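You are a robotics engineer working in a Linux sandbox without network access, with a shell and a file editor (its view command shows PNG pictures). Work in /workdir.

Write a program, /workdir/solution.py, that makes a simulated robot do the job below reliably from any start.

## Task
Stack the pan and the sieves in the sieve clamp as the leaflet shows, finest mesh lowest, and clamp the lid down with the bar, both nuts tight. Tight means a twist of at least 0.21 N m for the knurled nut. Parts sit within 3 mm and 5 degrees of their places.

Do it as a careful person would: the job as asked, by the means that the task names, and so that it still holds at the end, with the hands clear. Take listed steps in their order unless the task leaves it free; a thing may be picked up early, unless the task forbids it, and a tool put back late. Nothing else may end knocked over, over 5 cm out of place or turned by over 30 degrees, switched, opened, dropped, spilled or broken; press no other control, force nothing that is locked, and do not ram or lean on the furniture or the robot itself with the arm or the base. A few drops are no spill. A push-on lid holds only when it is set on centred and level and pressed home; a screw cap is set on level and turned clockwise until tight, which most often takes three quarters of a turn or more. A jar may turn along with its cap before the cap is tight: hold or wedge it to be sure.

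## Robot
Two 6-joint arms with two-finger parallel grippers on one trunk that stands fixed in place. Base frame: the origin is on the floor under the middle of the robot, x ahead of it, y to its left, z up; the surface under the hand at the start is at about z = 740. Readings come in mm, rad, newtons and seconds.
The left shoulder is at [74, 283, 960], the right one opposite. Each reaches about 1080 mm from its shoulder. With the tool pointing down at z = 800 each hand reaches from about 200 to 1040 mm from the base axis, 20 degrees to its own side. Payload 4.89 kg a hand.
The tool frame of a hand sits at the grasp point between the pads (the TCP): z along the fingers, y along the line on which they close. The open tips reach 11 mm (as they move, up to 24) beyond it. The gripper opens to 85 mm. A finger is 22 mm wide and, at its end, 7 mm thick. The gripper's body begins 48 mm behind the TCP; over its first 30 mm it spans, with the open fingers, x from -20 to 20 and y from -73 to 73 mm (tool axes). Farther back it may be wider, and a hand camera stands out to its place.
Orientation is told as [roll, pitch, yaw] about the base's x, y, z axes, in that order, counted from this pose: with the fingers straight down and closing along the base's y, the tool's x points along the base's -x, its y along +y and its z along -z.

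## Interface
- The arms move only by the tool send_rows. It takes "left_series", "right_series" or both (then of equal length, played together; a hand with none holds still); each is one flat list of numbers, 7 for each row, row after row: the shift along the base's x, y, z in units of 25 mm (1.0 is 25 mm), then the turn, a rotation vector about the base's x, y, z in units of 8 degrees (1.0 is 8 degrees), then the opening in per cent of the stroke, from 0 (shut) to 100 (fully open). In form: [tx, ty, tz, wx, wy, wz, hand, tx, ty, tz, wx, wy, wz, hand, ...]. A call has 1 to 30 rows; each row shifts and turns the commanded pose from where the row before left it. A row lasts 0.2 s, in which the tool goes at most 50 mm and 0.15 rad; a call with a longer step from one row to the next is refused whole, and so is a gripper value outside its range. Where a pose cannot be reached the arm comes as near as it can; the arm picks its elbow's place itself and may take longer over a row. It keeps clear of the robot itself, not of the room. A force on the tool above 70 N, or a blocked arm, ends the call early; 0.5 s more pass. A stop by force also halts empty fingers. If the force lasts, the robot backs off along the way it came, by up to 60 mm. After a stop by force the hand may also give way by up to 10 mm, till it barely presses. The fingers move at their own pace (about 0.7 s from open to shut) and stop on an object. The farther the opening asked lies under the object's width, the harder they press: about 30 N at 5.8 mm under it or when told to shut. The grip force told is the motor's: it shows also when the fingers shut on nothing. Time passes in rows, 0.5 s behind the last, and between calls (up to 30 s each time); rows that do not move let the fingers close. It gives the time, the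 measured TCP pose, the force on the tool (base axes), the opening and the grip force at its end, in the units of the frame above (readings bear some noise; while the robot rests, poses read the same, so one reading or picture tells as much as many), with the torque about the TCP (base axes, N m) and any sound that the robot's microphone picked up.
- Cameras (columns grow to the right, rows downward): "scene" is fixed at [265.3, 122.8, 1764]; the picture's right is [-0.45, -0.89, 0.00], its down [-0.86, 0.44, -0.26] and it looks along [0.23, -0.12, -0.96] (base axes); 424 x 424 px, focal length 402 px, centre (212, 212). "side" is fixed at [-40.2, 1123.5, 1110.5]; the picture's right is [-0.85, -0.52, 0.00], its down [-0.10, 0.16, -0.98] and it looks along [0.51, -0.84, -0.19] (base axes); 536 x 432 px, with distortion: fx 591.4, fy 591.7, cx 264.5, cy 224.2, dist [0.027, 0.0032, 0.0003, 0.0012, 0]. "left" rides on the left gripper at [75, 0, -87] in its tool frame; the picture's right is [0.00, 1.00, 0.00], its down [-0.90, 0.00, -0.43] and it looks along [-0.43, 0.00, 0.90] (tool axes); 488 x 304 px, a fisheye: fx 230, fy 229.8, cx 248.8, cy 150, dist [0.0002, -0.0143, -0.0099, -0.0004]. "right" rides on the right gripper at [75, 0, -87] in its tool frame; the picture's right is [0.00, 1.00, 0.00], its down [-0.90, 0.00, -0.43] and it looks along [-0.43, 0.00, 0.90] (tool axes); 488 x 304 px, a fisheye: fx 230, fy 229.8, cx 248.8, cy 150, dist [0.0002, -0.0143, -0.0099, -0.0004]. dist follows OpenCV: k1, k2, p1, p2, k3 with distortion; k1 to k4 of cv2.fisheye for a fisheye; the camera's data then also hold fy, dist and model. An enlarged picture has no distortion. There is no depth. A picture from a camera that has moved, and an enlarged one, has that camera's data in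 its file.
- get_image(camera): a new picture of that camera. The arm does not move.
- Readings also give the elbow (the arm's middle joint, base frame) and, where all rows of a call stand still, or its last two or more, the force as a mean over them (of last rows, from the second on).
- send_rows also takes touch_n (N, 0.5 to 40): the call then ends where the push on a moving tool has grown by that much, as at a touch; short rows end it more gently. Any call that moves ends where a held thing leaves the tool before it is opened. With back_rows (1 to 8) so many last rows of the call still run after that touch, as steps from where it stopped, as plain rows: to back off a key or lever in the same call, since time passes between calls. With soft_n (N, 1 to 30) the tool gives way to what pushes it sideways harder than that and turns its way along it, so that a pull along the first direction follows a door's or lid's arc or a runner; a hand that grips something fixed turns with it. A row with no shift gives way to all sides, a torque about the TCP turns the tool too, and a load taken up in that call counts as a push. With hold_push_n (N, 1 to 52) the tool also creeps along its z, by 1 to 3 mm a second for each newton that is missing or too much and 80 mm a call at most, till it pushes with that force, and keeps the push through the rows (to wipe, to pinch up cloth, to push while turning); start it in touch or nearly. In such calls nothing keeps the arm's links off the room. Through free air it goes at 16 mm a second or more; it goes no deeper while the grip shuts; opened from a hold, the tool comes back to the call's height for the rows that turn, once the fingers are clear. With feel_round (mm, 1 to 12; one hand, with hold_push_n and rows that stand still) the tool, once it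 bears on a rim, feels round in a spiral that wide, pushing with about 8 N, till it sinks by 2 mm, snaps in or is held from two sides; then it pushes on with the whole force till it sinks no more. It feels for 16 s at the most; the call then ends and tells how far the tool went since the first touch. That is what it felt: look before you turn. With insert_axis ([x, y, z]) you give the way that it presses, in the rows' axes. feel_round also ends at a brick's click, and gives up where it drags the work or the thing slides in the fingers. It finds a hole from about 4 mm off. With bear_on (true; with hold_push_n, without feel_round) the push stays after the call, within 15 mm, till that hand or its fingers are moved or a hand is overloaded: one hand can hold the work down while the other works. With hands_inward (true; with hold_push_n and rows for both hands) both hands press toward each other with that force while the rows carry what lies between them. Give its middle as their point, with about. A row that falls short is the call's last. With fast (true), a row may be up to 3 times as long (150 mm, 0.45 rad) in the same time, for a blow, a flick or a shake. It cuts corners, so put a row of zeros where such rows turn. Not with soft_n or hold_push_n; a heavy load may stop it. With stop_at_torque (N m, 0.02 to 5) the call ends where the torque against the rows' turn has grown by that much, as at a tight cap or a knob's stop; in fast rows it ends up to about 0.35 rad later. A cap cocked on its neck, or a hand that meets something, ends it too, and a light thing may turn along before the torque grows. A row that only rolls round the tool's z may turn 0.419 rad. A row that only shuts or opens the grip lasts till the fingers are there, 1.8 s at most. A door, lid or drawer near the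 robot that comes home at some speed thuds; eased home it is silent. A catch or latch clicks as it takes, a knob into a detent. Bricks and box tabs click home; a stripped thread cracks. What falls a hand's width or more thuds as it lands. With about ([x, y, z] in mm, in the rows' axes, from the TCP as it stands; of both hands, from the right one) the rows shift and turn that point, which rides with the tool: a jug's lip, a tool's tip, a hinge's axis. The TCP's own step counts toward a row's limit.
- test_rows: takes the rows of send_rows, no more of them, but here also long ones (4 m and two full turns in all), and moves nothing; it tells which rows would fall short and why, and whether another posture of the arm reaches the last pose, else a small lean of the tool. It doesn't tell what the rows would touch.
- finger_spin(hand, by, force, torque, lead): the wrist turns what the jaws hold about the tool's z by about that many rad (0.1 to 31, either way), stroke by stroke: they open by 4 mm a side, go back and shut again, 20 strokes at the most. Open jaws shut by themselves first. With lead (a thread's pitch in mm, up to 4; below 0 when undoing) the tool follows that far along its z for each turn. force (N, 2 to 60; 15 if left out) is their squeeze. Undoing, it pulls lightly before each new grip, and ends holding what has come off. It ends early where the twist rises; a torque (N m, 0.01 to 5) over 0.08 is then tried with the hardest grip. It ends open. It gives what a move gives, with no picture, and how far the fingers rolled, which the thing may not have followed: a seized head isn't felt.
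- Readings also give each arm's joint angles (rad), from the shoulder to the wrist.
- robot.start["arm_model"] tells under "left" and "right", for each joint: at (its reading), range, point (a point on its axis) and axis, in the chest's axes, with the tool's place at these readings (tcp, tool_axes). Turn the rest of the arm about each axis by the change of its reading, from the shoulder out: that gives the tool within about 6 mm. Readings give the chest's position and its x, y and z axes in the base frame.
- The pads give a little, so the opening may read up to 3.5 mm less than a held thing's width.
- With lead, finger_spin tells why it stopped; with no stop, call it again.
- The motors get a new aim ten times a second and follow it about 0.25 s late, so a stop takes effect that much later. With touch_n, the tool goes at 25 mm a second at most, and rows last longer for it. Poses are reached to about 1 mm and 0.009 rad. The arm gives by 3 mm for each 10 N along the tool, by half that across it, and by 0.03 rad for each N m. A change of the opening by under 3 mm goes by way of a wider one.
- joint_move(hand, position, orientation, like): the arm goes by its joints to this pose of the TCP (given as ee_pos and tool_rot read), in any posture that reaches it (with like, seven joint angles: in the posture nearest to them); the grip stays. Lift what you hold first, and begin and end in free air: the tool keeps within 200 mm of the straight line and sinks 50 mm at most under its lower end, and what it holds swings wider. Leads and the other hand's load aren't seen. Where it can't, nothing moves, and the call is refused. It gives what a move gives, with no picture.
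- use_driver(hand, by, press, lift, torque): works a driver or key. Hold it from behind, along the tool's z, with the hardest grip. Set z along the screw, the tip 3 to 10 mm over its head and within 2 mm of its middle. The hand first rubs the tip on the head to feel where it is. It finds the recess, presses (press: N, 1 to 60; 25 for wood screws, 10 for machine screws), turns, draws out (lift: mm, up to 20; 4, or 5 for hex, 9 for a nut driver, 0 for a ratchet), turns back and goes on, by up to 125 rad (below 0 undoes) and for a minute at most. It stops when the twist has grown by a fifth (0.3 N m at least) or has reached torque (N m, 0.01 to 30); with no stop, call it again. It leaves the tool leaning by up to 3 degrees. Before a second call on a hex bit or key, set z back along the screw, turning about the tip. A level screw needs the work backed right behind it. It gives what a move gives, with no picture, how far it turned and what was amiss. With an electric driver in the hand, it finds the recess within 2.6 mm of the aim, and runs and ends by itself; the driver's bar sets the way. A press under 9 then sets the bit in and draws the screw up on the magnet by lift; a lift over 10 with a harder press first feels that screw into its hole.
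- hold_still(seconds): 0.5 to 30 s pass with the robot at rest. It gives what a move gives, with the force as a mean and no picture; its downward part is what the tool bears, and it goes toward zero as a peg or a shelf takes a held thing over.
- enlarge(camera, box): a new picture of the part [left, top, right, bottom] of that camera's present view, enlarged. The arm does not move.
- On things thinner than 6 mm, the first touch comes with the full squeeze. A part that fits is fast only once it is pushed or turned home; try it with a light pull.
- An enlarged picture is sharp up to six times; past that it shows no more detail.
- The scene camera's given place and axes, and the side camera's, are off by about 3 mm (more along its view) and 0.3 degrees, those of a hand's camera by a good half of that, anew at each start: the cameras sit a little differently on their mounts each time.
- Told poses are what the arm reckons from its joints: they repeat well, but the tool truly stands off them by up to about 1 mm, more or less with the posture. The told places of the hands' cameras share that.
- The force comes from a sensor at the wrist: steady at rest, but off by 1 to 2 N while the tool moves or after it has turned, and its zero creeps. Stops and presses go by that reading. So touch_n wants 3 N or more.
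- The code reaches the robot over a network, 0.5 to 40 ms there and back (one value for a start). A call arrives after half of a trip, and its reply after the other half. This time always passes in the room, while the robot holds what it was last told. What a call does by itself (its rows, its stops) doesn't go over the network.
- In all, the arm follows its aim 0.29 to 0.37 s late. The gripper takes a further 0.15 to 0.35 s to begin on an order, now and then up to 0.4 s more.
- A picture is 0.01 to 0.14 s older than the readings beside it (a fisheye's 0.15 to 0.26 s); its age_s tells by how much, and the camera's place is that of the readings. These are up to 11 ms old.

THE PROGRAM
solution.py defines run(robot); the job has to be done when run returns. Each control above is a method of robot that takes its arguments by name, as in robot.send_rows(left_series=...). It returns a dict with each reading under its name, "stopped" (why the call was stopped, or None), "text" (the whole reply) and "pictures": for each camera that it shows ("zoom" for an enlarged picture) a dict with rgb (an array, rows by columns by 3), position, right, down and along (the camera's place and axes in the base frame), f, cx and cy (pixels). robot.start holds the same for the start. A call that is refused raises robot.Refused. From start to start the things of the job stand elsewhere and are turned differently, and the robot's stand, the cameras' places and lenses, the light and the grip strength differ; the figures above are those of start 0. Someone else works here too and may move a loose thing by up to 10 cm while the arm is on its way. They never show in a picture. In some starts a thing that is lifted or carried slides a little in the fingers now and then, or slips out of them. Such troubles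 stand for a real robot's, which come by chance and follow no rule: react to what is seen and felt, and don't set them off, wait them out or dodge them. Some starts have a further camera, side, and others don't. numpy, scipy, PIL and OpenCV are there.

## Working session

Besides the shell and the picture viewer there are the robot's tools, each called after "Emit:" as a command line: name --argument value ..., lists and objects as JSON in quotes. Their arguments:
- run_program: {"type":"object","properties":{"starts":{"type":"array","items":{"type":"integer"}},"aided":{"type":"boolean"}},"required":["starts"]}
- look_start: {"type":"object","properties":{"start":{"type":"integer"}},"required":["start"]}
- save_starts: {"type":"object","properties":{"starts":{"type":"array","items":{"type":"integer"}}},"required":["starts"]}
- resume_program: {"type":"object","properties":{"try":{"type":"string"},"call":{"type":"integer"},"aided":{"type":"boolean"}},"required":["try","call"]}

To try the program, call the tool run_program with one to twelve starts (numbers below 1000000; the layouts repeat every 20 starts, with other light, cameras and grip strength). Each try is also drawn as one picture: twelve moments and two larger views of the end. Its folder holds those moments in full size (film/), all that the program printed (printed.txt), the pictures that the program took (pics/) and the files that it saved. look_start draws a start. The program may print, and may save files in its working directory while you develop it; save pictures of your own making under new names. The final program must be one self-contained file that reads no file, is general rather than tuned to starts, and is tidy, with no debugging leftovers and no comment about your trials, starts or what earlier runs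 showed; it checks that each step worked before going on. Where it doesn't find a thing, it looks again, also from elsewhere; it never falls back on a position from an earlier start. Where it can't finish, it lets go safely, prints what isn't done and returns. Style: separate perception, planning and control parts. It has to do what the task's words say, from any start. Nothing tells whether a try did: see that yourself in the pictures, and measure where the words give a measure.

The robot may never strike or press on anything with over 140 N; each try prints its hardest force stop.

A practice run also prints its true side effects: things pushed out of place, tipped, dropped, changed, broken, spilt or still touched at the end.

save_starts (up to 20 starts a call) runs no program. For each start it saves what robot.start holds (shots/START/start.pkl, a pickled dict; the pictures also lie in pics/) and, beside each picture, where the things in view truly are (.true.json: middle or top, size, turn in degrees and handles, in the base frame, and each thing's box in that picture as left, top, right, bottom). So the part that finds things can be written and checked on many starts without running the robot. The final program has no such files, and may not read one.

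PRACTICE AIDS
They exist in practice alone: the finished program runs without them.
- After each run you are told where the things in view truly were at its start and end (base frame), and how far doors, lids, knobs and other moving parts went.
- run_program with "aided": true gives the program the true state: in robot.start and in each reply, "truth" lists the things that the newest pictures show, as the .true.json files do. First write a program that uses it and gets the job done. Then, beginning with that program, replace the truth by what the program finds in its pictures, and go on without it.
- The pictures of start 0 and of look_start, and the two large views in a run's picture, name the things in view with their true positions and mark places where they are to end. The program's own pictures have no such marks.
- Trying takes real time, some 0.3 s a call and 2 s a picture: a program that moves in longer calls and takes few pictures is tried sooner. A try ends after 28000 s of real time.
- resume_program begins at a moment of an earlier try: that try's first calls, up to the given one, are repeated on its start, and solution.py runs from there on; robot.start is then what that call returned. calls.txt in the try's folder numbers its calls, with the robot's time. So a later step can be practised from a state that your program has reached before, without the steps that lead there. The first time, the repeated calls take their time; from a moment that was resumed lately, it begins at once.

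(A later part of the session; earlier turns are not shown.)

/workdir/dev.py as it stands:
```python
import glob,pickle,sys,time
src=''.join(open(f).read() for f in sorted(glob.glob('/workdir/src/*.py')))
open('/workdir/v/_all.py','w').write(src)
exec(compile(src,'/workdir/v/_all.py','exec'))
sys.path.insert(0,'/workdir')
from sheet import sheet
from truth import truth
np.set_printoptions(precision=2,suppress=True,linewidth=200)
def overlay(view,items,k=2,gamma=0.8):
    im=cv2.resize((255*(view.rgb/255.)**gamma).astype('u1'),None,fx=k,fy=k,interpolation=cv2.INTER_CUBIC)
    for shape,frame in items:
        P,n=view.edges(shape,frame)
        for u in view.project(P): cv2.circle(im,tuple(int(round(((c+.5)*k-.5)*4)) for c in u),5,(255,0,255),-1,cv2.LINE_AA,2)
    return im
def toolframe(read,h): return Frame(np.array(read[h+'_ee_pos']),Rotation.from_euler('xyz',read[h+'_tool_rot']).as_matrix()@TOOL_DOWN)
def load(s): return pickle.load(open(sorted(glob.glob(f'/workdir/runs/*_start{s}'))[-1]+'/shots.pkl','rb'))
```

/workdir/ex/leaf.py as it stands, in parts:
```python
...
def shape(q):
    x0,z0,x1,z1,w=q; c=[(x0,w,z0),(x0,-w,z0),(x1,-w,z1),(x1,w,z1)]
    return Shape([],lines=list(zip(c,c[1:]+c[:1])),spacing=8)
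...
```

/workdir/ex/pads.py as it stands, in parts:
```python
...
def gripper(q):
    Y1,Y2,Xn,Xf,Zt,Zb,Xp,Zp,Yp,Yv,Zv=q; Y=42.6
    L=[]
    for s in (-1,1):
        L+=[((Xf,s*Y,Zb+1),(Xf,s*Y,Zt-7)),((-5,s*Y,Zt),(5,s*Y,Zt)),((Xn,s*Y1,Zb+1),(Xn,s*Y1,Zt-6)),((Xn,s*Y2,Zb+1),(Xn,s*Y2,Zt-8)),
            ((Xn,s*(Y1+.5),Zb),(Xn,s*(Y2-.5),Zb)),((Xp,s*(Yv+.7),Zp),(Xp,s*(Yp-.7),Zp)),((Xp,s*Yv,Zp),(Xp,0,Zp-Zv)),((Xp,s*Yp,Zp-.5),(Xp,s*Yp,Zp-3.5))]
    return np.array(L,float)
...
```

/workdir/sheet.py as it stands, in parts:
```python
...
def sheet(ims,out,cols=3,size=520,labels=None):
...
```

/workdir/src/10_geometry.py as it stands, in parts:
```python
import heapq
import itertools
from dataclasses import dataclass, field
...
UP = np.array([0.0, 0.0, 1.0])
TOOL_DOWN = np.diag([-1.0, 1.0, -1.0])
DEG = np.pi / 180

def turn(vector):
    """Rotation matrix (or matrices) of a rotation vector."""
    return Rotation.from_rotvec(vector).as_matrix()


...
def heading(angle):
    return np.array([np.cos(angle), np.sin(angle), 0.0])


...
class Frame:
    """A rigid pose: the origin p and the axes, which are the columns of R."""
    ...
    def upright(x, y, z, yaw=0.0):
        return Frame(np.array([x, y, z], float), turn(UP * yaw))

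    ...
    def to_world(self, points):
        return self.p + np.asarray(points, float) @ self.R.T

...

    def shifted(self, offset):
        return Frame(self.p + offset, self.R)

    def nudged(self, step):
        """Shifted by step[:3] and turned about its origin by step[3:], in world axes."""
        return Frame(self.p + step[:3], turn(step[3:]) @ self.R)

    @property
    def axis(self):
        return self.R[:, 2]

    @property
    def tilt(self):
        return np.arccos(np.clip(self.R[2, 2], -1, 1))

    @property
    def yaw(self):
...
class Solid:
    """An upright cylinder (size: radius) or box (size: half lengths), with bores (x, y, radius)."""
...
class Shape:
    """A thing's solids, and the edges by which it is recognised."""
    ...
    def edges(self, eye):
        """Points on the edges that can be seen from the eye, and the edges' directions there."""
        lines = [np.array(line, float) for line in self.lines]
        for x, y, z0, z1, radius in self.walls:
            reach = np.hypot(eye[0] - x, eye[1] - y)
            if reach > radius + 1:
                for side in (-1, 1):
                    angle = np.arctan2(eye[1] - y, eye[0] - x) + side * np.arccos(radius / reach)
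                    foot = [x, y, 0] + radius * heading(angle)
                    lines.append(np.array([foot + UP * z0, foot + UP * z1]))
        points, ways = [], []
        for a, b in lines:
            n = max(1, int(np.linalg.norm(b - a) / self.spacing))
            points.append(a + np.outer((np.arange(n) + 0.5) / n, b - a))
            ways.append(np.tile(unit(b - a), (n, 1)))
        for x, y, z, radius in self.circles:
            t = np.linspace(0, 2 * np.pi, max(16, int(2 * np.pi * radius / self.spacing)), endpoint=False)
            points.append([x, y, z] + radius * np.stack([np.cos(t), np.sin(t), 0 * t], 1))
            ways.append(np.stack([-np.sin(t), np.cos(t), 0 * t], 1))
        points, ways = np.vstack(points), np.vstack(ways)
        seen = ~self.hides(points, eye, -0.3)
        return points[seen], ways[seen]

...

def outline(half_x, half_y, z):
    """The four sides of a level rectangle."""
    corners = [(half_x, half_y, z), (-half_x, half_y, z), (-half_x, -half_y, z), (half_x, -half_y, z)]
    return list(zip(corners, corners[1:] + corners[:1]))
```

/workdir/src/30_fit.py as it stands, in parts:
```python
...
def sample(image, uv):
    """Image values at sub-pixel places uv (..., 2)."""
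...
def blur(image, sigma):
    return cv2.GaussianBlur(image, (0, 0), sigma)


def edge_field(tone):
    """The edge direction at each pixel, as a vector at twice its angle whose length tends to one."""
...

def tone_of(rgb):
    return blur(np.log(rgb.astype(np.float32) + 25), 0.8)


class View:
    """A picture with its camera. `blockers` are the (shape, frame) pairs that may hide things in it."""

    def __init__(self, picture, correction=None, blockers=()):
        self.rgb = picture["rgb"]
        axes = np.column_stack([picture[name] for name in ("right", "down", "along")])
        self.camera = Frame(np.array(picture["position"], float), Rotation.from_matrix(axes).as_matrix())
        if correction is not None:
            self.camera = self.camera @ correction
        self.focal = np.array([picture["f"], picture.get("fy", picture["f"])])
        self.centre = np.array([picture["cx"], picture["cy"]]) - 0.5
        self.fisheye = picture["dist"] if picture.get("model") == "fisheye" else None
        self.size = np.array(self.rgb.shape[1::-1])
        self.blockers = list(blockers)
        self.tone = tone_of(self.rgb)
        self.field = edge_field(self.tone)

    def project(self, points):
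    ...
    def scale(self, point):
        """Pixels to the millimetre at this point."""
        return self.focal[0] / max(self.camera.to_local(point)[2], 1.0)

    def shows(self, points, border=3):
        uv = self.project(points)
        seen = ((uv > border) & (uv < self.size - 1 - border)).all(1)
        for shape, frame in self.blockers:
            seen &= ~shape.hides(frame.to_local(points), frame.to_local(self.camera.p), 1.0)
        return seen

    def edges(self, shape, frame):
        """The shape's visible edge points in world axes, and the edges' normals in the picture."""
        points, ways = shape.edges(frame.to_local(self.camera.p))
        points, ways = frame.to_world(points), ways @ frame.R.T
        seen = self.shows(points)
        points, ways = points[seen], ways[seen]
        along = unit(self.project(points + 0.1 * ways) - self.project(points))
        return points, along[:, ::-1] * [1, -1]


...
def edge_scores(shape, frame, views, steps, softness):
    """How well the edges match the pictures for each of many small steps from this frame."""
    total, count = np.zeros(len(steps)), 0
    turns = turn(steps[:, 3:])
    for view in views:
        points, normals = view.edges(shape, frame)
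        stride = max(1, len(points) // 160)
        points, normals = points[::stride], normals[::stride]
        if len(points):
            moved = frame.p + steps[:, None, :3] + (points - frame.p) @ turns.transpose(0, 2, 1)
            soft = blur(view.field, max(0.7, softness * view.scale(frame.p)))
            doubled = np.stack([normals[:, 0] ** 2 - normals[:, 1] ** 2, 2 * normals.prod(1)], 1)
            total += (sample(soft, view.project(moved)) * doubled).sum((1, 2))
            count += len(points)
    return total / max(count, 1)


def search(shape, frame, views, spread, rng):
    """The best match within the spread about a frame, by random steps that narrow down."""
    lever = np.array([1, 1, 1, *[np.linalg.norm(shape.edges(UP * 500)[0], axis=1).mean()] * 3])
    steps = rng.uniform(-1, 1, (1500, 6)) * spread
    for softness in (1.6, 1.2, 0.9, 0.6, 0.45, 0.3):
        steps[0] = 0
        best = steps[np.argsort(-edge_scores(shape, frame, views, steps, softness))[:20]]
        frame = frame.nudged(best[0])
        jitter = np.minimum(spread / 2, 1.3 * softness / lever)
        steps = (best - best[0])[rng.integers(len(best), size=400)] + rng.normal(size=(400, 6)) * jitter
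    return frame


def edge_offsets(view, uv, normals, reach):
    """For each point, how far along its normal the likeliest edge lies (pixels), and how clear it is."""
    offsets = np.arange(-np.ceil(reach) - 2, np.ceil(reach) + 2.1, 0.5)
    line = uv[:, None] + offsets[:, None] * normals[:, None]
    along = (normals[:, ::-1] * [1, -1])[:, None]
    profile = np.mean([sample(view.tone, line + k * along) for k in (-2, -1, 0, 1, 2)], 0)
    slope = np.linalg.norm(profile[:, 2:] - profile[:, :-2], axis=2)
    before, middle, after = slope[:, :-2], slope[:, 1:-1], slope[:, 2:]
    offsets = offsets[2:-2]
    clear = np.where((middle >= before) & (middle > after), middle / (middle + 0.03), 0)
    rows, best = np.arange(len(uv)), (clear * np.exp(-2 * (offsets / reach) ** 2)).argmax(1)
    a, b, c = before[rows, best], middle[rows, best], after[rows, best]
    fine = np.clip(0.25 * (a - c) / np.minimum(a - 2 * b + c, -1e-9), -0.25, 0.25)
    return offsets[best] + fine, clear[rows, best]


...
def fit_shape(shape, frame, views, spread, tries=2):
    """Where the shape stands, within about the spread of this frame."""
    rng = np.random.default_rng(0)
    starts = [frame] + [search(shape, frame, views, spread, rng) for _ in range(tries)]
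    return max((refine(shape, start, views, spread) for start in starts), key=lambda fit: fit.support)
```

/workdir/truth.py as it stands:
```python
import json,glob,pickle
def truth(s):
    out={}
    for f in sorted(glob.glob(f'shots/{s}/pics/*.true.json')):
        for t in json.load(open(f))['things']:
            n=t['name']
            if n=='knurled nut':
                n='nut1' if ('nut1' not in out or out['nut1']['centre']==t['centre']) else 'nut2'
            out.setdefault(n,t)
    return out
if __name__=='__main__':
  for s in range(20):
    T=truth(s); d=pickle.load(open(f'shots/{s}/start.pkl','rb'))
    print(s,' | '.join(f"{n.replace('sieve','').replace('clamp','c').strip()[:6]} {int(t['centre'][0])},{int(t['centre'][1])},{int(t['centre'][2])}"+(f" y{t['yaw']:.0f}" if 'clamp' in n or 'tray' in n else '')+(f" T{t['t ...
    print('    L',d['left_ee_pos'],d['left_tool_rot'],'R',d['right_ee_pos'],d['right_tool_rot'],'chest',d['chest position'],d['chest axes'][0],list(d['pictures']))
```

View /workdir/v/a.png

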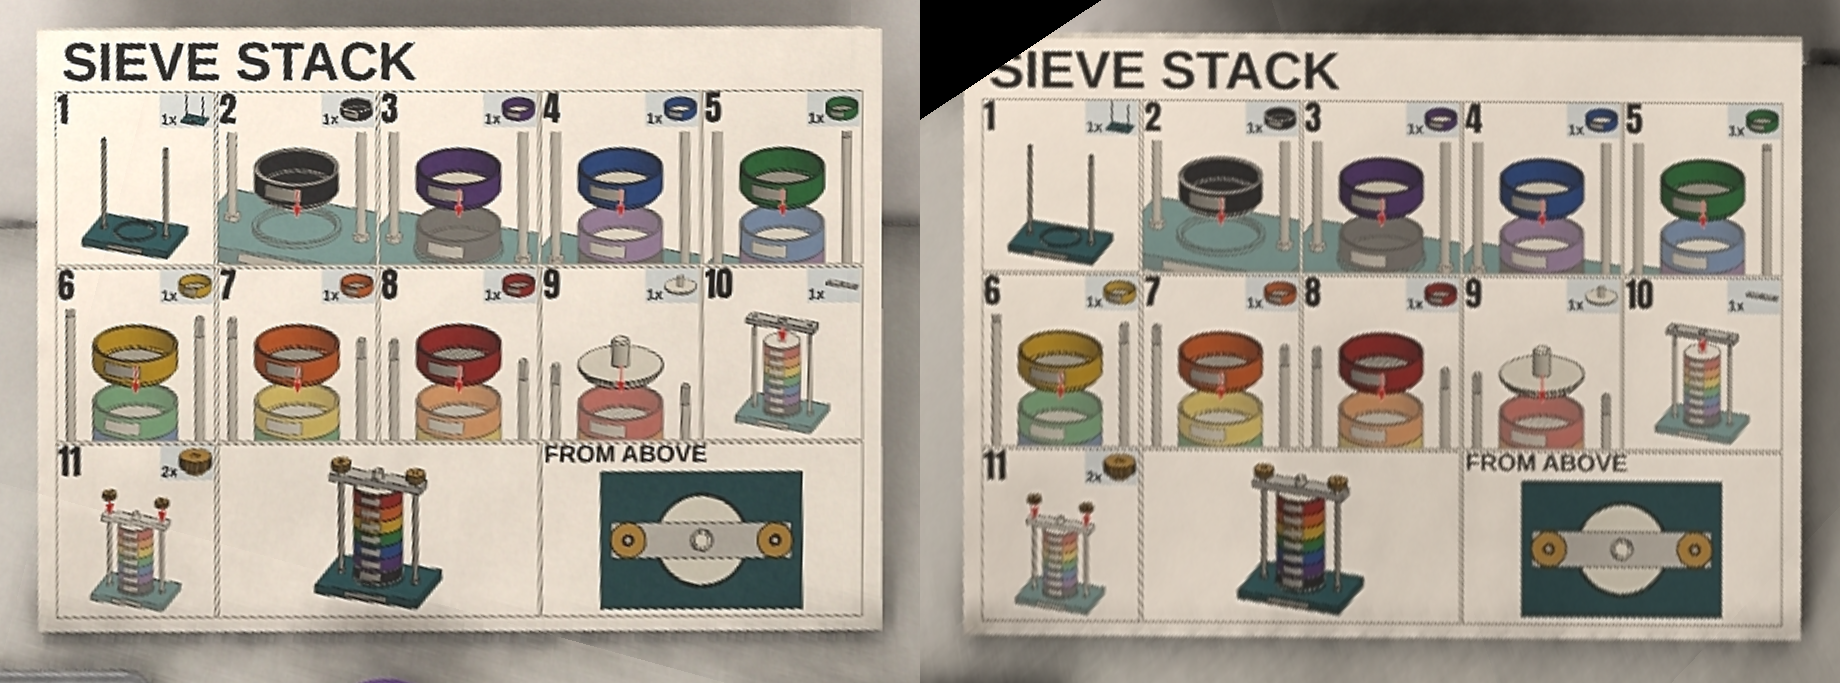

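```bash
cd /workdir
python3 - <<'E'
import re
s=open('src/10_geometry.py').read()
s=s.replace("TOOL_DOWN = np.diag([-1.0, 1.0, -1.0])\n","").replace("import heapq\n","")
s=s.replace('''    @property
    def axis(self):''','''    def spun(self, angle):
        """Turned about its own z axis."""
        return Frame(self.p, self.R @ turn(UP * angle))

    def raised(self, height):
        """Shifted along its own z axis."""
        return self.shifted(self.axis * height)

    @property
    def axis(self):''')
s=s[:s.index('def outline(')]+'''def outline(half_x, half_y, z):
    """The four sides of a level rectangle."""
    corners = [(half_x, half_y, z), (-half_x, half_y, z), (-half_x, -half_y, z), (half_x, -half_y, z)]
    return list(zip(corners, corners[1:] + corners[:1]))


def ring(radius, z, count):
    """Points evenly spread round a level circle."""
    angles = np.linspace(0, 2 * np.pi, count, endpoint=False)
    return np.stack([radius * np.cos(angles), radius * np.sin(angles), np.full(count, z)], 1)


'''
s=s.replace('''            t = np.linspace(0, 2 * np.pi, max(16, int(2 * np.pi * radius / self.spacing)), endpoint=False)
            points.append([x, y, z] + radius * np.stack([np.cos(t), np.sin(t), 0 * t], 1))
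            ways.append(np.stack([-np.sin(t), np.cos(t), 0 * t], 1))
''','''            spokes = ring(1.0, 0.0, max(16, int(2 * np.pi * radius / self.spacing)))
            points.append([x, y, z] + radius * spokes)
            ways.append(np.cross(UP, spokes))
''')
open('src/10_geometry.py','w').write(s)
E
cat > src/20_shapes.py <<'E'
# ======================================================================================
# The things of the job. A thing's frame lies in the middle of its top face.
# ======================================================================================

TABLE_Z = 740.0
PLATE_HEIGHT = 18.0
ROD_X, ROD_HEIGHT = 62.0, 188.0
THREAD_PITCH = 1.25

SIEVE = Shape(
    [Solid(38, -22, 0, bores=((0, 0, 35),)), Solid(34.5, -28, -22)],
    circles=[(0, 0, 0, 38), (0, 0, 0, 35), (0, 0, -22, 38), (0, 0, -28, 34.5)],
    walls=[(0, 0, -22, 0, 38)])
LID = Shape(
    [Solid(38, -3, 0), Solid(34.5, -9, -3), Solid(8, 0, 25)],
    circles=[(0, 0, 0, 38), (0, 0, -3, 38), (0, 0, 25, 8)],
    walls=[(0, 0, 2, 25, 8)])
BAR_HOLES = ((-ROD_X, 0, 5.25), (0, 0, 10), (ROD_X, 0, 5.25))
BAR = Shape(
    [Solid((76, 15), -12, 0, bores=BAR_HOLES)],
    circles=[(x, y, 0, radius) for x, y, radius in BAR_HOLES],
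    lines=outline(76, 15, 0) + outline(76, 15, -12))
NUT = Shape(
    [Solid(15, -11, 0, bores=((0, 0, 4.3),)), Solid(9, -17, -11)],
    circles=[(0, 0, 0, 15), (0, 0, -11, 15), (0, 0, 0, 4.3)],
    walls=[(0, 0, -11, 0, 15)], spacing=1.5)
CLAMP = Shape(
    [Solid((85, 58), -14, 0), Solid(40, 0, 5.5, bores=((0, 0, 35),))]
    + [Solid(radius, 0, z, x=side * ROD_X) for side in (-1, 1) for radius, z in ((4, ROD_HEIGHT), (7.5, 6))],
    circles=[(0, 0, 5.5, 40), (0, 0, 5.5, 35)],
    lines=outline(85, 58, 0) + outline(85, 58, -14),
    walls=[(side * ROD_X, 0, 10, 168, 4) for side in (-1, 1)], spacing=4)
ROD_TIP = Shape(
    [Solid(3.1, -3, 0), Solid(4, -40, -3)],
    circles=[(0, 0, 0, 3.1), (0, 0, -3, 4)],
    walls=[(0, 0, -13, -3, 4)], spacing=0.7)
TRAY = Shape(
    [Solid((165, 122.5), -11, -7)]
    + [Solid((165, 2), -7, 0, y=side * 120.5) for side in (-1, 1)]
    + [Solid((2, 122.5), -7, 0, x=side * 163) for side in (-1, 1)],
    lines=outline(165, 122.5, 0), spacing=8)
TABLE = Shape([], lines=outline(430, 625, 0), spacing=4)

# The leaflet's frame lies in its sheet, in the middle of the lower edge, with x up the sheet.
LEAFLET_LEAN = turn([0, -60 * DEG, 0])
LEAFLET = Shape(
    [Solid((150, 210), -3, 0, x=150)],
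    lines=[((x, -210, 0), (x, 210, 0)) for x in (0, 95, 182, 269, 300)]
    + [((0, y, 0), (300, y, 0)) for y in (-210, 210)]
    + [((95, y, 0), (269, y, 0)) for y in (-121, -40, 40, 121)], spacing=10)
LEAFLET_BULK = Solid((150, 210), -70, 0, x=150)


@dataclass
class Kind:
    """What is alike for things of one shape."""
    shape: Shape
    height: float           # of the frame over the thing's underside
    radius: float           # of a sphere that holds the thing
    patches: np.ndarray     # points on its surface at which its colour is read
    period: float = 0.0     # of its look as it is turned; 0 if it is round
    width: float = 0.0      # between the pads
    opening: float = 0.0    # of the fingers round it
    grip_depth: float = 0.0  # of the fingertips under the frame


SIEVE_KIND = Kind(SIEVE, 28, 46, ring(36.5, 0, 48), width=76, opening=85, grip_depth=15)
LID_KIND = Kind(LID, 9, 44, ring(28, 0, 24), width=16, opening=40, grip_depth=-5)
BAR_KIND = Kind(BAR, 12, 80, np.array([(x, y, 0) for x in (-45, -30, 30, 45) for y in (-7, 0, 7)]),
                period=np.pi, width=30, opening=50, grip_depth=8)
NUT_KIND = Kind(NUT, 17, 24, ring(10, 0, 16), width=30, opening=46, grip_depth=9)
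CLAMP_KIND = Kind(CLAMP, PLATE_HEIGHT, 110, ring(49, 0, 24), period=np.pi)
TRAY_KIND = Kind(TRAY, 11, 210, np.array([(x, y, -7) for x in range(-140, 141, 40) for y in (-100, 0, 100)]),
                 period=np.pi)

SIEVES = ("pan", "purple sieve", "blue sieve", "green sieve", "yellow sieve", "orange sieve", "red sieve")
NUTS = ("first nut", "second nut")
TRAYS = ("first tray", "second tray")
KINDS = {**dict.fromkeys(SIEVES, SIEVE_KIND), "lid": LID_KIND, "bar": BAR_KIND,
         **dict.fromkeys(NUTS, NUT_KIND), "clamp": CLAMP_KIND, **dict.fromkeys(TRAYS, TRAY_KIND)}

# ======================================================================================
# The gripper. Its frame lies at the TCP, with z back along the fingers and the camera at -x.
# ======================================================================================

FULL_OPENING = 85.0
CAMERA_PLACE = np.array([-75.0, 0.0, 87.0])
OPEN_FINGERS = Shape([], spacing=1.0, lines=[
    [(x, side * y, z) for x, y, z in line] for side in (-1, 1) for line in (
        [(11, 42.6, 25.5), (11, 42.6, -4)], [(5, 42.6, -10.9), (-5, 42.6, -10.9)],
        [(-11, 44, 25.5), (-11, 44, -5)], [(-11, 49.1, 25.5), (-11, 49.1, -3)],
        [(-11, 44.5, 26.55), (-11, 48.6, 26.55)],
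        [(-10.25, 14.6, 48.6), (-10.25, 7.86, 48.6)], [(-10.25, 7.86, 48.6), (-10.25, 0, 50.7)])])


def tip_reach(opening):
    """How far the fingertips reach beyond the TCP."""
    return np.interp(opening, [0, 16, 30, 45, 60, 76, 85], [24, 24, 23.2, 21.6, 18.8, 14.5, 11])


def gripper_shape(opening):
    """What of the gripper can hide things from its own camera."""
    tip, solids = -tip_reach(opening), [Solid((12, 16), 48, 60), Solid(37.5, 56, 200)]
    for side in (-1, 1):
        solids += [Solid((11, 3.5), tip, tip + 38, y=side * (opening / 2 + 3.5)),
                   Solid((8, 5), tip + 6, tip + 50, y=side * (opening / 2 + 11)),
                   Solid((20, 25), tip + 44, 93, y=side * (opening / 4 + 30))]
    return Shape(solids)


E
python3 - <<'E'
s=open('/workdir/src/30_fit.py').read()
s=s.replace('''def tone_of(rgb):
    return blur(np.log(rgb.astype(np.float32) + 25), 0.8)


class View:
    """A picture with its camera. `blockers` are the (shape, frame) pairs that may hide things in it."""

    def __init__(self, picture, correction=None, blockers=()):
        self.rgb = picture["rgb"]
        axes = np.column_stack([picture[name] for name in ("right", "down", "along")])
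        self.camera = Frame(np.array(picture["position"], float), Rotation.from_matrix(axes).as_matrix())
        if correction is not None:
            self.camera = self.camera @ correction
''','''def told_camera(picture):
    axes = np.column_stack([picture[name] for name in ("right", "down", "along")])
    return Frame(np.array(picture["position"], float), Rotation.from_matrix(axes).as_matrix())


class View:
    """A picture with its camera. `blockers` are the (shape, frame) pairs that may hide things in it."""

    def __init__(self, picture, camera=None, blockers=()):
        self.rgb = picture["rgb"]
        self.camera = camera or told_camera(picture)
''')
s=s.replace('''        self.tone = tone_of(self.rgb)
        self.field = edge_field(self.tone)
''','''        self.smooth = blur(self.rgb.astype(np.float32) + 25, 0.8)
        self.tone = np.log(self.smooth)
        self.field = edge_field(self.tone)
''')
s=s.replace('''    def edges(self, shape, frame):
        """The shape's visible edge points in world axes, and the edges' normals in the picture."""''','''    def edges(self, shape, frame, border=3):
        """The shape's visible edge points in world axes, and the edges' normals in the picture."""''')
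s=s.replace("seen = self.shows(points)\n","seen = self.shows(points, border)\n")
s=s.replace('''        points, normals = view.edges(shape, frame)
        stride''','''        points, normals = view.edges(shape, frame, -np.abs(steps[:, :3]).max() * view.scale(frame.p))
        stride''')
s=s.replace('''    steps = rng.uniform(-1, 1, (1500, 6)) * spread
    for softness in (1.6, 1.2, 0.9, 0.6, 0.45, 0.3):
''','''    steps = rng.uniform(-1, 1, (1500 if spread.max() < 30 else 12000, 6)) * spread
    for softness in np.geomspace(max(1.6, spread.max() / 50), 0.3, 6):
''')
s=s.replace('''    profile = np.mean([sample(view.tone, line + k * along) for k in (-2, -1, 0, 1, 2)], 0)
    slope = np.linalg.norm(profile[:, 2:] - profile[:, :-2], axis=2)
''','''    profile = np.mean([sample(view.smooth, line + k * along) for k in (-2, -1, 0, 1, 2)], 0)
    slope = np.linalg.norm((profile[:, 2:] - profile[:, :-2]) / profile.mean(1, keepdims=True), axis=2)
''')
open('/workdir/src/30_fit.py','w').write(s+"\n\n")
E
cat > src/40_survey.py <<'E'
# ======================================================================================
# Perception: finding the things on the table
# ======================================================================================

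class Plan:
    """The edges that some views show on a level plane, on a grid whose rows run along x."""

    def __init__(self, views, low, high, z, cell=2.0):
        self.cell = cell
        self.points = np.stack(np.broadcast_arrays(
            np.arange(low[0], high[0], cell)[:, None], np.arange(low[1], high[1], cell), z), -1)
        self.field = np.zeros((*self.points.shape[:2], 2), np.float32)
        coarse = self.points[::3, ::3]
        for view in views:
            seen = view.shows(coarse.reshape(-1, 3)).reshape(coarse.shape[:2]).astype(np.uint8)
            seen = cv2.resize(cv2.erode(seen, np.ones((2, 2))), self.field.shape[1::-1]) > 0
            if seen.any():
                box = tuple(slice(index.min(), index.max() + 1) for index in seen.nonzero())
                pixels = cell * view.scale(self.points[seen].mean(0))
                tone = sample(blur(view.tone, 0.3 * pixels), view.project(self.points[box]))
                self.field[box][seen[box]] = edge_field(tone)[seen[box]]
        self.field = blur(self.field, 0.7)

    def match(self, shape, yaw):
        """For each cell, how well the shape's edges are met with the shape standing there."""
        points, ways = (values @ turn(UP * yaw).T for values in shape.edges(UP * 1e4))
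        level = np.abs(ways[:, 2]) < 0.5
        cells, ways = np.round(points[level, :2] / self.cell).astype(int), ways[level]
        half = np.abs(cells).max(0)
        kernel = np.zeros((*(2 * half + 1), 2), np.float32)
        doubled = np.stack([ways[:, 0] ** 2 - ways[:, 1] ** 2, -2 * ways[:, 0] * ways[:, 1]], 1)
        np.add.at(kernel, tuple((cells + half).T), doubled / len(cells))
        return sum(cv2.filter2D(self.field[..., i], -1, kernel[..., i], borderType=cv2.BORDER_CONSTANT)
                   for i in (0, 1))

    def candidates(self, shape, yaws, apart, count):
        """The best matches as (score, frame), no two of them nearer than `apart`."""
        scores = np.array([self.match(shape, yaw) for yaw in yaws])
        best, found = scores.max(0), []
        for _ in range(count):
            i, j = np.unravel_index(best.argmax(), best.shape)
            found.append((best[i, j], Frame.upright(*self.points[i, j], yaws[scores[:, i, j].argmax()])))
            cv2.circle(best, (int(j), int(i)), int(apart / self.cell), -1, -1)
        return found


def colour_of(kind, frame, views):
    """A thing's log colour against the grey of its surroundings, or None if it is not in view."""
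    points, readings = frame.to_world(kind.patches), []
    for view in views:
        seen = points[view.shows(points)]
        if len(seen):
            grey = np.percentile(view.tone[::8, ::8].reshape(-1, 3), 70, axis=0)
            readings.append(sample(view.tone, view.project(seen)) - grey)
    return np.median(np.vstack(readings), 0) if readings else None
E
cat > ex/s1.py <<'E'
exec(open('dev.py').read())
names={'pan':'sieve pan','lid':'sieve lid','bar':'clamp bar','first nut':'nut1','second nut':'nut2','clamp':'sieve clamp','first tray':'sieve tray','second tray':'sieve clamp tray'}
COL={}
for s in range(100,120):
    S=load(s); T=truth(s-100); V=[View(p) for p in S[5:]]; t0=time.time()
    D=pickle.load(open(f'shots/{s-100}/start.pkl','rb'))
    tb=Plan([View(S[i]) for i in (1,3,4)],(100,-1100),(1400,1100),TABLE_Z,4.).candidates(TABLE,[0],30,2)
    W=[View(S[4])]
    c=tb[0][1].p
    lf=fit_shape(LEAFLET,Frame(np.array([c[0]+205,c[1],742]),LEAFLET_LEAN),W,np.array([80,300,3,0,0,.12]),1)
    print(s,'table',c[:2],'%.2f %.2f'%(tb[0][0],tb[1][0]),'leaf',lf.frame.p,'%.1f %.2f'%(heading(0)@lf.frame.R[:,1]/-DEG,lf.support),lf.count,'t %.1f'%(time.time()-t0))
    for v in V: v.blockers=[(LEAFLET,lf.frame)]
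    out=''
    for kind in (SIEVE_KIND,LID_KIND,BAR_KIND,NUT_KIND,CLAMP_KIND,TRAY_KIND):
        P=Plan(V,c-[430,625,0],c+[430,625,0],TABLE_Z+2+kind.height)
        yaws=np.arange(0,kind.period,3/kind.radius*1.5) if kind.period else [0]
        if kind is TRAY_KIND: yaws=np.arange(-.3,.3,.015)
        C=P.candidates(kind.shape,yaws,min(kind.radius,60),20)
        mine=[n for n in KINDS if KINDS[n] is kind]; r=[]
        for n in mine:
            tr=np.array(T[names.get(n,n)]['centre'][:2]); d=[np.linalg.norm(f.p[:2]-tr) for _,f in C]; k=int(np.argmin(d))
            r.append(f'{k}:{C[k][0]:.2f}'+(f'({d[k]:.0f}!)' if d[k]>9 else ''))
            COL.setdefault(n,[]).append(colour_of(kind,C[k][1],V))
        out+=' | '+' '.join(r)+f' >{C[len(mine)+(kind is SIEVE_KIND)][0]:.2f}'
    print('   ',out,'t %.1f'%(time.time()-t0))
for n,c in COL.items():
    c=np.array(c); a=(c[:,0]-c[:,1]); b=(c[:,0]+c[:,1]-2*c[:,2])/np.sqrt(3); h=np.degrees(np.arctan2(b,a)); m=np.hypot(a,b)
    print(n,'hue',np.percentile(h,[0,50,100]),'sat',np.percentile(m,[0,50,100]),'bright',np.percentile(c.mean(1),[0,50,100]))
E
sed -i 's/^def toolframe.*/def toolframe(read,h): return Frame(np.array(read[h+"_ee_pos"]),Rotation.from_euler("xyz",read[h+"_tool_rot"]).as_matrix())/' dev.py
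python3 ex/s1.py
```

```text
100 table [668.  52.] 0.44 0.41 leaf [873.9   96.97 748.82] 2.3 0.96 272 t 0.4
     | 4:0.86 6:0.81 5:0.84 3:0.87 1:0.93 2:0.88 0:0.95 >0.72 | 2:0.85 >0.87 | 0:0.70 >0.44 | 1:0.81 0:0.83 >0.43 | 0:0.80 >0.44 | 1:0.77 0:0.78 >0.41 t 4.5
101 table [ 720. -100.] 0.54 0.43 leaf [925.98 -77.2  743.97] 0.1 0.90 326 t 0.3
     | 5:0.82 6:0.81 3:0.88 4:0.83 0:0.94 2:0.90 1:0.91 >0.65 | 5:0.78 >0.86 | 0:0.77 >0.39 | 1:0.77 0:0.83 >0.45 | 0:0.75 >0.41 | 0:0.85 1:0.77 >0.45 t 4.3
102 table [ 720. -104.] 0.62 0.44 leaf [ 936.37 -124.1   748.44] 0.4 0.92 338 t 0.3
     | 0:0.94 6:0.86 1:0.93 3:0.92 2:0.93 4:0.91 5:0.87 >0.62 | 5:0.82 >0.86 | 0:0.71 >0.44 | 0:0.85 1:0.83 >0.53 | 0:0.75 >0.50 | 1:0.80(16!) 0:0.86(11!) >0.47 t 4.5
103 table [664.  -8.] 0.41 0.33 leaf [873.84   5.48 751.31] -0.5 0.97 338 t 0.3
     | 6:0.86 0:0.92 4:0.90 5:0.89 2:0.91 3:0.91 1:0.92 >0.58 | 0:0.88 >0.86 | 0:0.80 >0.48 | 1:0.81 0:0.82 >0.46 | 0:0.72 >0.45 | 0:0.78 1:0.64 >0.39 t 4.5
104 table [624.  52.] 0.43 0.43 leaf [830.18  45.31 752.32] 0.2 0.95 338 t 0.3
     | 2:0.91 7:0.69 5:0.84 3:0.88 4:0.87 1:0.93 0:0.94 >0.52 | 0:0.87 >0.87 | 0:0.74(13!) >0.44 | 0:0.86 1:0.78 >0.61 | 0:0.66 >0.46 | 0:0.80 1:0.76 >0.40 t 4.4
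105 table [716.  -4.] 0.46 0.32 leaf [926.21  54.2  749.11] -0.0 0.89 338 t 0.4
     | 3:0.92 6:0.78 1:0.92 5:0.85 4:0.91 2:0.92 0:0.96 >0.57 | 3:0.85 >0.87 | 0:0.73 >0.45 | 0:0.82 1:0.81 >0.56 | 0:0.70 >0.52 | 0:0.81(11!) 1:0.71(10!) >0.42 t 4.3
106 table [668.  48.] 0.34 0.26 leaf [877.52  45.01 748.17] 0.2 0.96 300 t 0.3
     | 3:0.88 7:0.70(14!) 4:0.87 5:0.87 2:0.88 1:0.92 0:0.97 >0.63 | 1:0.86 >0.86 | 0:0.59 >0.45 | 1:0.64 0:0.74 >0.52 | 0:0.69 >0.46 | 0:0.77 1:0.64 >0.45 t 4.3
107 table [660. -60.] 0.60 0.43 leaf [871.04 -66.35 744.47] 0.2 0.95 338 t 0.4
     | 3:0.89 6:0.77 2:0.90(9!) 0:0.96 4:0.88 1:0.92(9!) 5:0.85 >0.57 | 2:0.84(10!) >0.85 | 0:0.80 >0.44 | 0:0.88 1:0.81 >0.56 | 0:0.71 >0.50 | 0:0.77(14!) 1:0.73 >0.44 t 4.7
108 table [668. -44.] 0.56 0.41 leaf [863.5  -66.57 747.87] 1.8 0.88 338 t 0.4
     | 6:0.80 5:0.83 2:0.92(9!) 3:0.88 0:0.93 1:0.93 4:0.87 >0.71 | 0:0.91 >0.87 | 0:0.86 >0.44 | 0:0.85 1:0.85 >0.50 | 0:0.75 >0.46 | 1:0.81 0:0.86 >0.44 t 4.9
109 table [668.  44.] 0.50 0.37 leaf [878.08  38.74 743.41] 0.1 0.96 338 t 0.4
     | 4:0.89 6:0.78 2:0.92 5:0.88 0:0.94 3:0.90 1:0.93 >0.73 | 6:0.81 >0.85 | 0:0.80 >0.50 | 1:0.83 0:0.83 >0.55 | 0:0.81 >0.56 | 1:0.78(10!) 0:0.81(11!) >0.46 t 4.7
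110 table [668.   0.] 0.46 0.33 leaf [878.03 -12.89 750.59] 0.4 0.94 332 t 0.3
     | 1:0.93 5:0.83 3:0.92 6:0.82 0:0.95 4:0.91 2:0.93 >0.69 | 0:0.89 >0.89 | 0:0.85 >0.48 | 0:0.83 1:0.82 >0.47 | 0:0.75 >0.45 | 0:0.81 1:0.73 >0.42 t 4.4
111 table [596.  -4.] 0.43 0.37 leaf [828.63  39.48 745.9 ] -0.7 0.92 332 t 0.4
     | 1:0.94 6:0.81 3:0.91 5:0.89 2:0.93 0:0.95 4:0.90 >0.70 | 2:0.86 >0.87 | 0:0.79 >0.54 | 1:0.79 0:0.87 >0.49 | 0:0.73 >0.50 | 0:0.79(9!) 1:0.77(9!) >0.42 t 4.7
112 table [ 612. -100.] 0.49 0.44 leaf [ 823.8  -101.73  743.32] 0.2 0.96 338 t 0.4
     | 0:0.93 6:0.84 1:0.92 5:0.86 2:0.92 3:0.90 4:0.90 >0.66 | 3:0.84 >0.86 | 0:0.75 >0.55 | 1:0.82 0:0.84 >0.45 | 0:0.76 >0.41 | 0:0.79 1:0.70 >0.45 t 4.7
113 table [664. -52.] 0.47 0.43 leaf [878.57  -6.75 750.1 ] 0.9 0.94 307 t 0.4
     | 6:0.83 3:0.92 4:0.90 5:0.86 1:0.94 0:0.95 2:0.92 >0.75 | 1:0.87 >0.87 | 0:0.83 >0.44 | 1:0.84 0:0.88 >0.63 | 0:0.82 >0.47 | 0:0.83 1:0.76 >0.41 t 5.0
114 table [664. -56.] 0.41 0.30 leaf [874.76  30.38 746.53] 1.1 0.94 314 t 0.4
     | 3:0.89 6:0.84 0:0.92 5:0.86 2:0.89 4:0.87 1:0.91 >0.61 | 2:0.85 >0.85 | 0:0.66(9!) >0.45 | 0:0.81 1:0.77 >0.63 | 0:0.69 >0.45 | 0:0.76 1:0.55 >0.38 t 4.7
115 table [ 676. -160.] 0.41 0.33 leaf [ 890.17 -116.64  747.87] 0.4 0.89 316 t 0.4
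     | 4:0.89(11!) 6:0.78(10!) 0:0.94(11!) 5:0.85(11!) 2:0.91(12!) 3:0.89(10!) 1:0.92(9!) >0.71 | 2:0.84(10!) >0.84 | 0:0.79(10!) >0.40 | 0:0.85 1:0.81(10!) >0.48 | 0:0.76(11!) >0.44 | 0:0.77(17!) 1:0.75(17!) >0.40 t 4.6
116 table [ 668. -152.] 0.46 0.38 leaf [ 879.95 -141.22  750.54] 1.5 0.94 338 t 0.3
     | 5:0.84 6:0.81 2:0.88 4:0.86 0:0.94 3:0.86 1:0.93 >0.61 | 2:0.84 >0.87 | 0:0.78 >0.48 | 1:0.79 0:0.83 >0.45 | 0:0.72 >0.50 | 0:0.73 1:0.67(10!) >0.39 t 4.8
117 table [612. -52.] 0.36 0.31 leaf [822.62 -63.99 749.16] -0.1 0.95 332 t 0.4
     | 1:0.91 6:0.84 0:0.91 5:0.84(15!) 4:0.89(10!) 2:0.90(9!) 3:0.89 >0.65 | 2:0.85 >0.85 | 0:0.77(11!) >0.45 | 1:0.64(10!) 0:0.89 >0.46 | 0:0.71 >0.54 | 0:0.82(9!) 1:0.70(15!) >0.41 t 5.2
118 table [672. -52.] 0.54 0.38 leaf [881.11 -55.86 742.81] -0.1 0.93 329 t 0.4
     | 3:0.91 6:0.78 4:0.90 2:0.93 0:0.95 5:0.89 1:0.94 >0.75 | 1:0.87 >0.87 | 0:0.84 >0.46 | 0:0.89 1:0.83 >0.57 | 0:0.77 >0.53 | 1:0.82(13!) 0:0.83 >0.43 t 5.2
119 table [672. -52.] 0.38 0.26 leaf [882.35 -77.33 749.73] -1.1 0.95 306 t 0.4
     | 4:0.87 6:0.76 2:0.91 5:0.84 1:0.92 3:0.90 0:0.94 >0.68 | 5:0.81 >0.87 | 0:0.80 >0.43 | 1:0.80 0:0.82 >0.43 | 0:0.71 >0.53 | 0:0.79 1:0.67 >0.36 t 4.7
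pan hue [-114.86  -98.13  -19.89] sat [0.01 0.05 0.07] bright [-1.01 -0.9  -0.83]
purple sieve hue [-71.77 -65.41 -60.94] sat [0.09 0.41 0.46] bright [-0.75 -0.56 -0.48]
blue sieve hue [-117.14 -112.62 -109.06] sat [0.51 0.62 0.74] bright [-0.67 -0.55 -0.4 ]
green sieve hue [-175.35  170.91  173.05] sat [0.25 0.47 0.57] bright [-0.68 -0.58 -0.49]
yellow sieve hue [79.86 81.37 83.14] sat [0.66 0.85 1.12] bright [-0.44 -0.3  -0.2 ]
orange sieve hue [54.95 56.99 58.65] sat [0.68 0.81 0.88] bright [-0.56 -0.48 -0.36]
red sieve hue [29.38 31.18 32.8 ] sat [0.66 0.81 0.91] bright [-0.82 -0.61 -0.48]
lid hue [-143.74   55.52   95.44] sat [0.   0.01 0.06] bright [0.   0.08 0.16]
bar hue [-110.05 -101.33  113.21] sat [0.01 0.03 0.05] bright [-0.17 -0.07  0.05]
first nut hue [75.2  75.72 77.8 ] sat [0.7  0.82 0.85] bright [-0.7  -0.52 -0.24]
second nut hue [75.13 75.63 77.81] sat [0.71 0.83 0.85] bright [-0.69 -0.49 -0.42]
clamp hue [-141.28 -140.21 -137.78] sat [0.31 0.45 0.52] bright [-0.75 -0.67 -0.52]
first tray hue [-120.41  -98.15   51.23] sat [0.01 0.05 0.11] bright [-0.46 -0.38 -0.23]
second tray hue [-124.93 -111.86 -101.08] sat [0.03 0.06 0.07] bright [-0.41 -0.28 -0.22]
```

```bash
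cd /workdir && ls src
grep -h -i "roll\|spin" runs/010_start6/printed.txt | cut -c1-700 | head -8; grep -h "push" runs/008_start6/printed.txt | cut -c1-260 | head -12; tail -5 runs/008_start6/calls.txt | cut -c1-200
```

```text
10_geometry.py
20_shapes.py
30_fit.py
40_survey.py
spin r [689.9, -0.6, 968.2] [0.0, -0.003, -2.265] F [1.8, 0.3, 0.6] T [-0.03, 0.29, 0.03] w 44.8 0.1 t 337.3  [('fingers rolled', 17.977), ('strokes', 7)]
spin r [690.0, -0.8, 965.1] [-0.009, 0.004, -2.274] F [1.9, 0.3, 0.4] T [-0.02, 0.31, 0.04] w 44.4 0.1 t 399.1  [('fingers rolled', 15.708), ('strokes', 6)]
spin r [690.3, -0.0, 963.3] [0.002, 0.011, -2.269] F [2.1, 0.4, 0.8] T [-0.03, 0.34, 0.04] w 44.4 0.0 t 462.0  [('fingers rolled', 15.708), ('strokes', 6)]
spin r [690.2, -0.3, 962.7] [0.0, -0.007, 0.602] F [-0.6, -0.4, -0.6] T [0.04, -0.08, 0.0] w 44.4 0.0 t 488.0 the twist at the wrist rose to the torque ask [('fingers rolled', 1.169), ('strokes', 2)]
spin r [685.6, 128.7, 995.5] [-0.005, 0.009, 1.042] F [-0.9, -0.1, 0.1] T [0.02, -0.12, -0.01] w 0.0 20.1 t 594.3 the grip shut on nothing [('fingers rolled', 14.661), ('strokes', 6)]
push r [690.0, 61.6, 784.1] [0.0, -0.003, 0.787] F [-3.2, -2.5, 11.9] T [0.02, 0.11, 0.01] w 76.5 26.4 t 20.0  []
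push l [690.0, 61.7, 806.5] [0.002, 0.002, 0.782] F [-2.4, 1.5, 11.0] T [0.03, 0.15, -0.03] w 76.5 26.1 t 48.6  []
push l [690.2, 63.0, 828.7] [0.0, -0.002, 0.789] F [-2.1, 1.3, 11.2] T [0.03, 0.14, 0.0] w 76.5 25.4 t 73.4  []
push r [689.4, 61.2, 850.2] [-0.002, -0.004, 0.784] F [-2.7, -1.5, 11.6] T [-0.06, 0.03, 0.0] w 76.0 25.7 t 99.2  []
push l [690.6, 62.3, 873.4] [-0.004, 0.002, 0.791] F [-1.3, 0.7, 10.4] T [0.1, 0.2, -0.01] w 75.2 23.2 t 126.0  []
push l [690.6, 62.5, 894.0] [0.003, -0.002, 0.782] F [-1.6, 1.0, 10.0] T [0.07, 0.15, 0.0] w 76.5 26.1 t 151.0  []
push l [690.2, 62.4, 922.9] [0.0, 0.0, 0.782] F [-1.9, 1.3, 11.6] T [0.01, 0.17, 0.02] w 74.8 25.7 t 176.1  []
push l [690.4, 62.5, 948.0] [0.0, 0.001, 0.791] F [-0.9, 1.3, 10.5] T [-0.09, 0.14, 0.0] w 15.9 25.5 t 200.8  []
push r [690.1, 62.0, 950.2] [0.0, 0.003, 1.567] F [-1.0, -0.8, 9.2] T [-0.05, 0.07, 0.0] w 30.0 26.1 t 227.9  []
149 229.7 s send_rows
150 230.5 s send_rows
151 231.3 s send_rows
152 234.3 s send_rows
153 235.2 s send_rows
```

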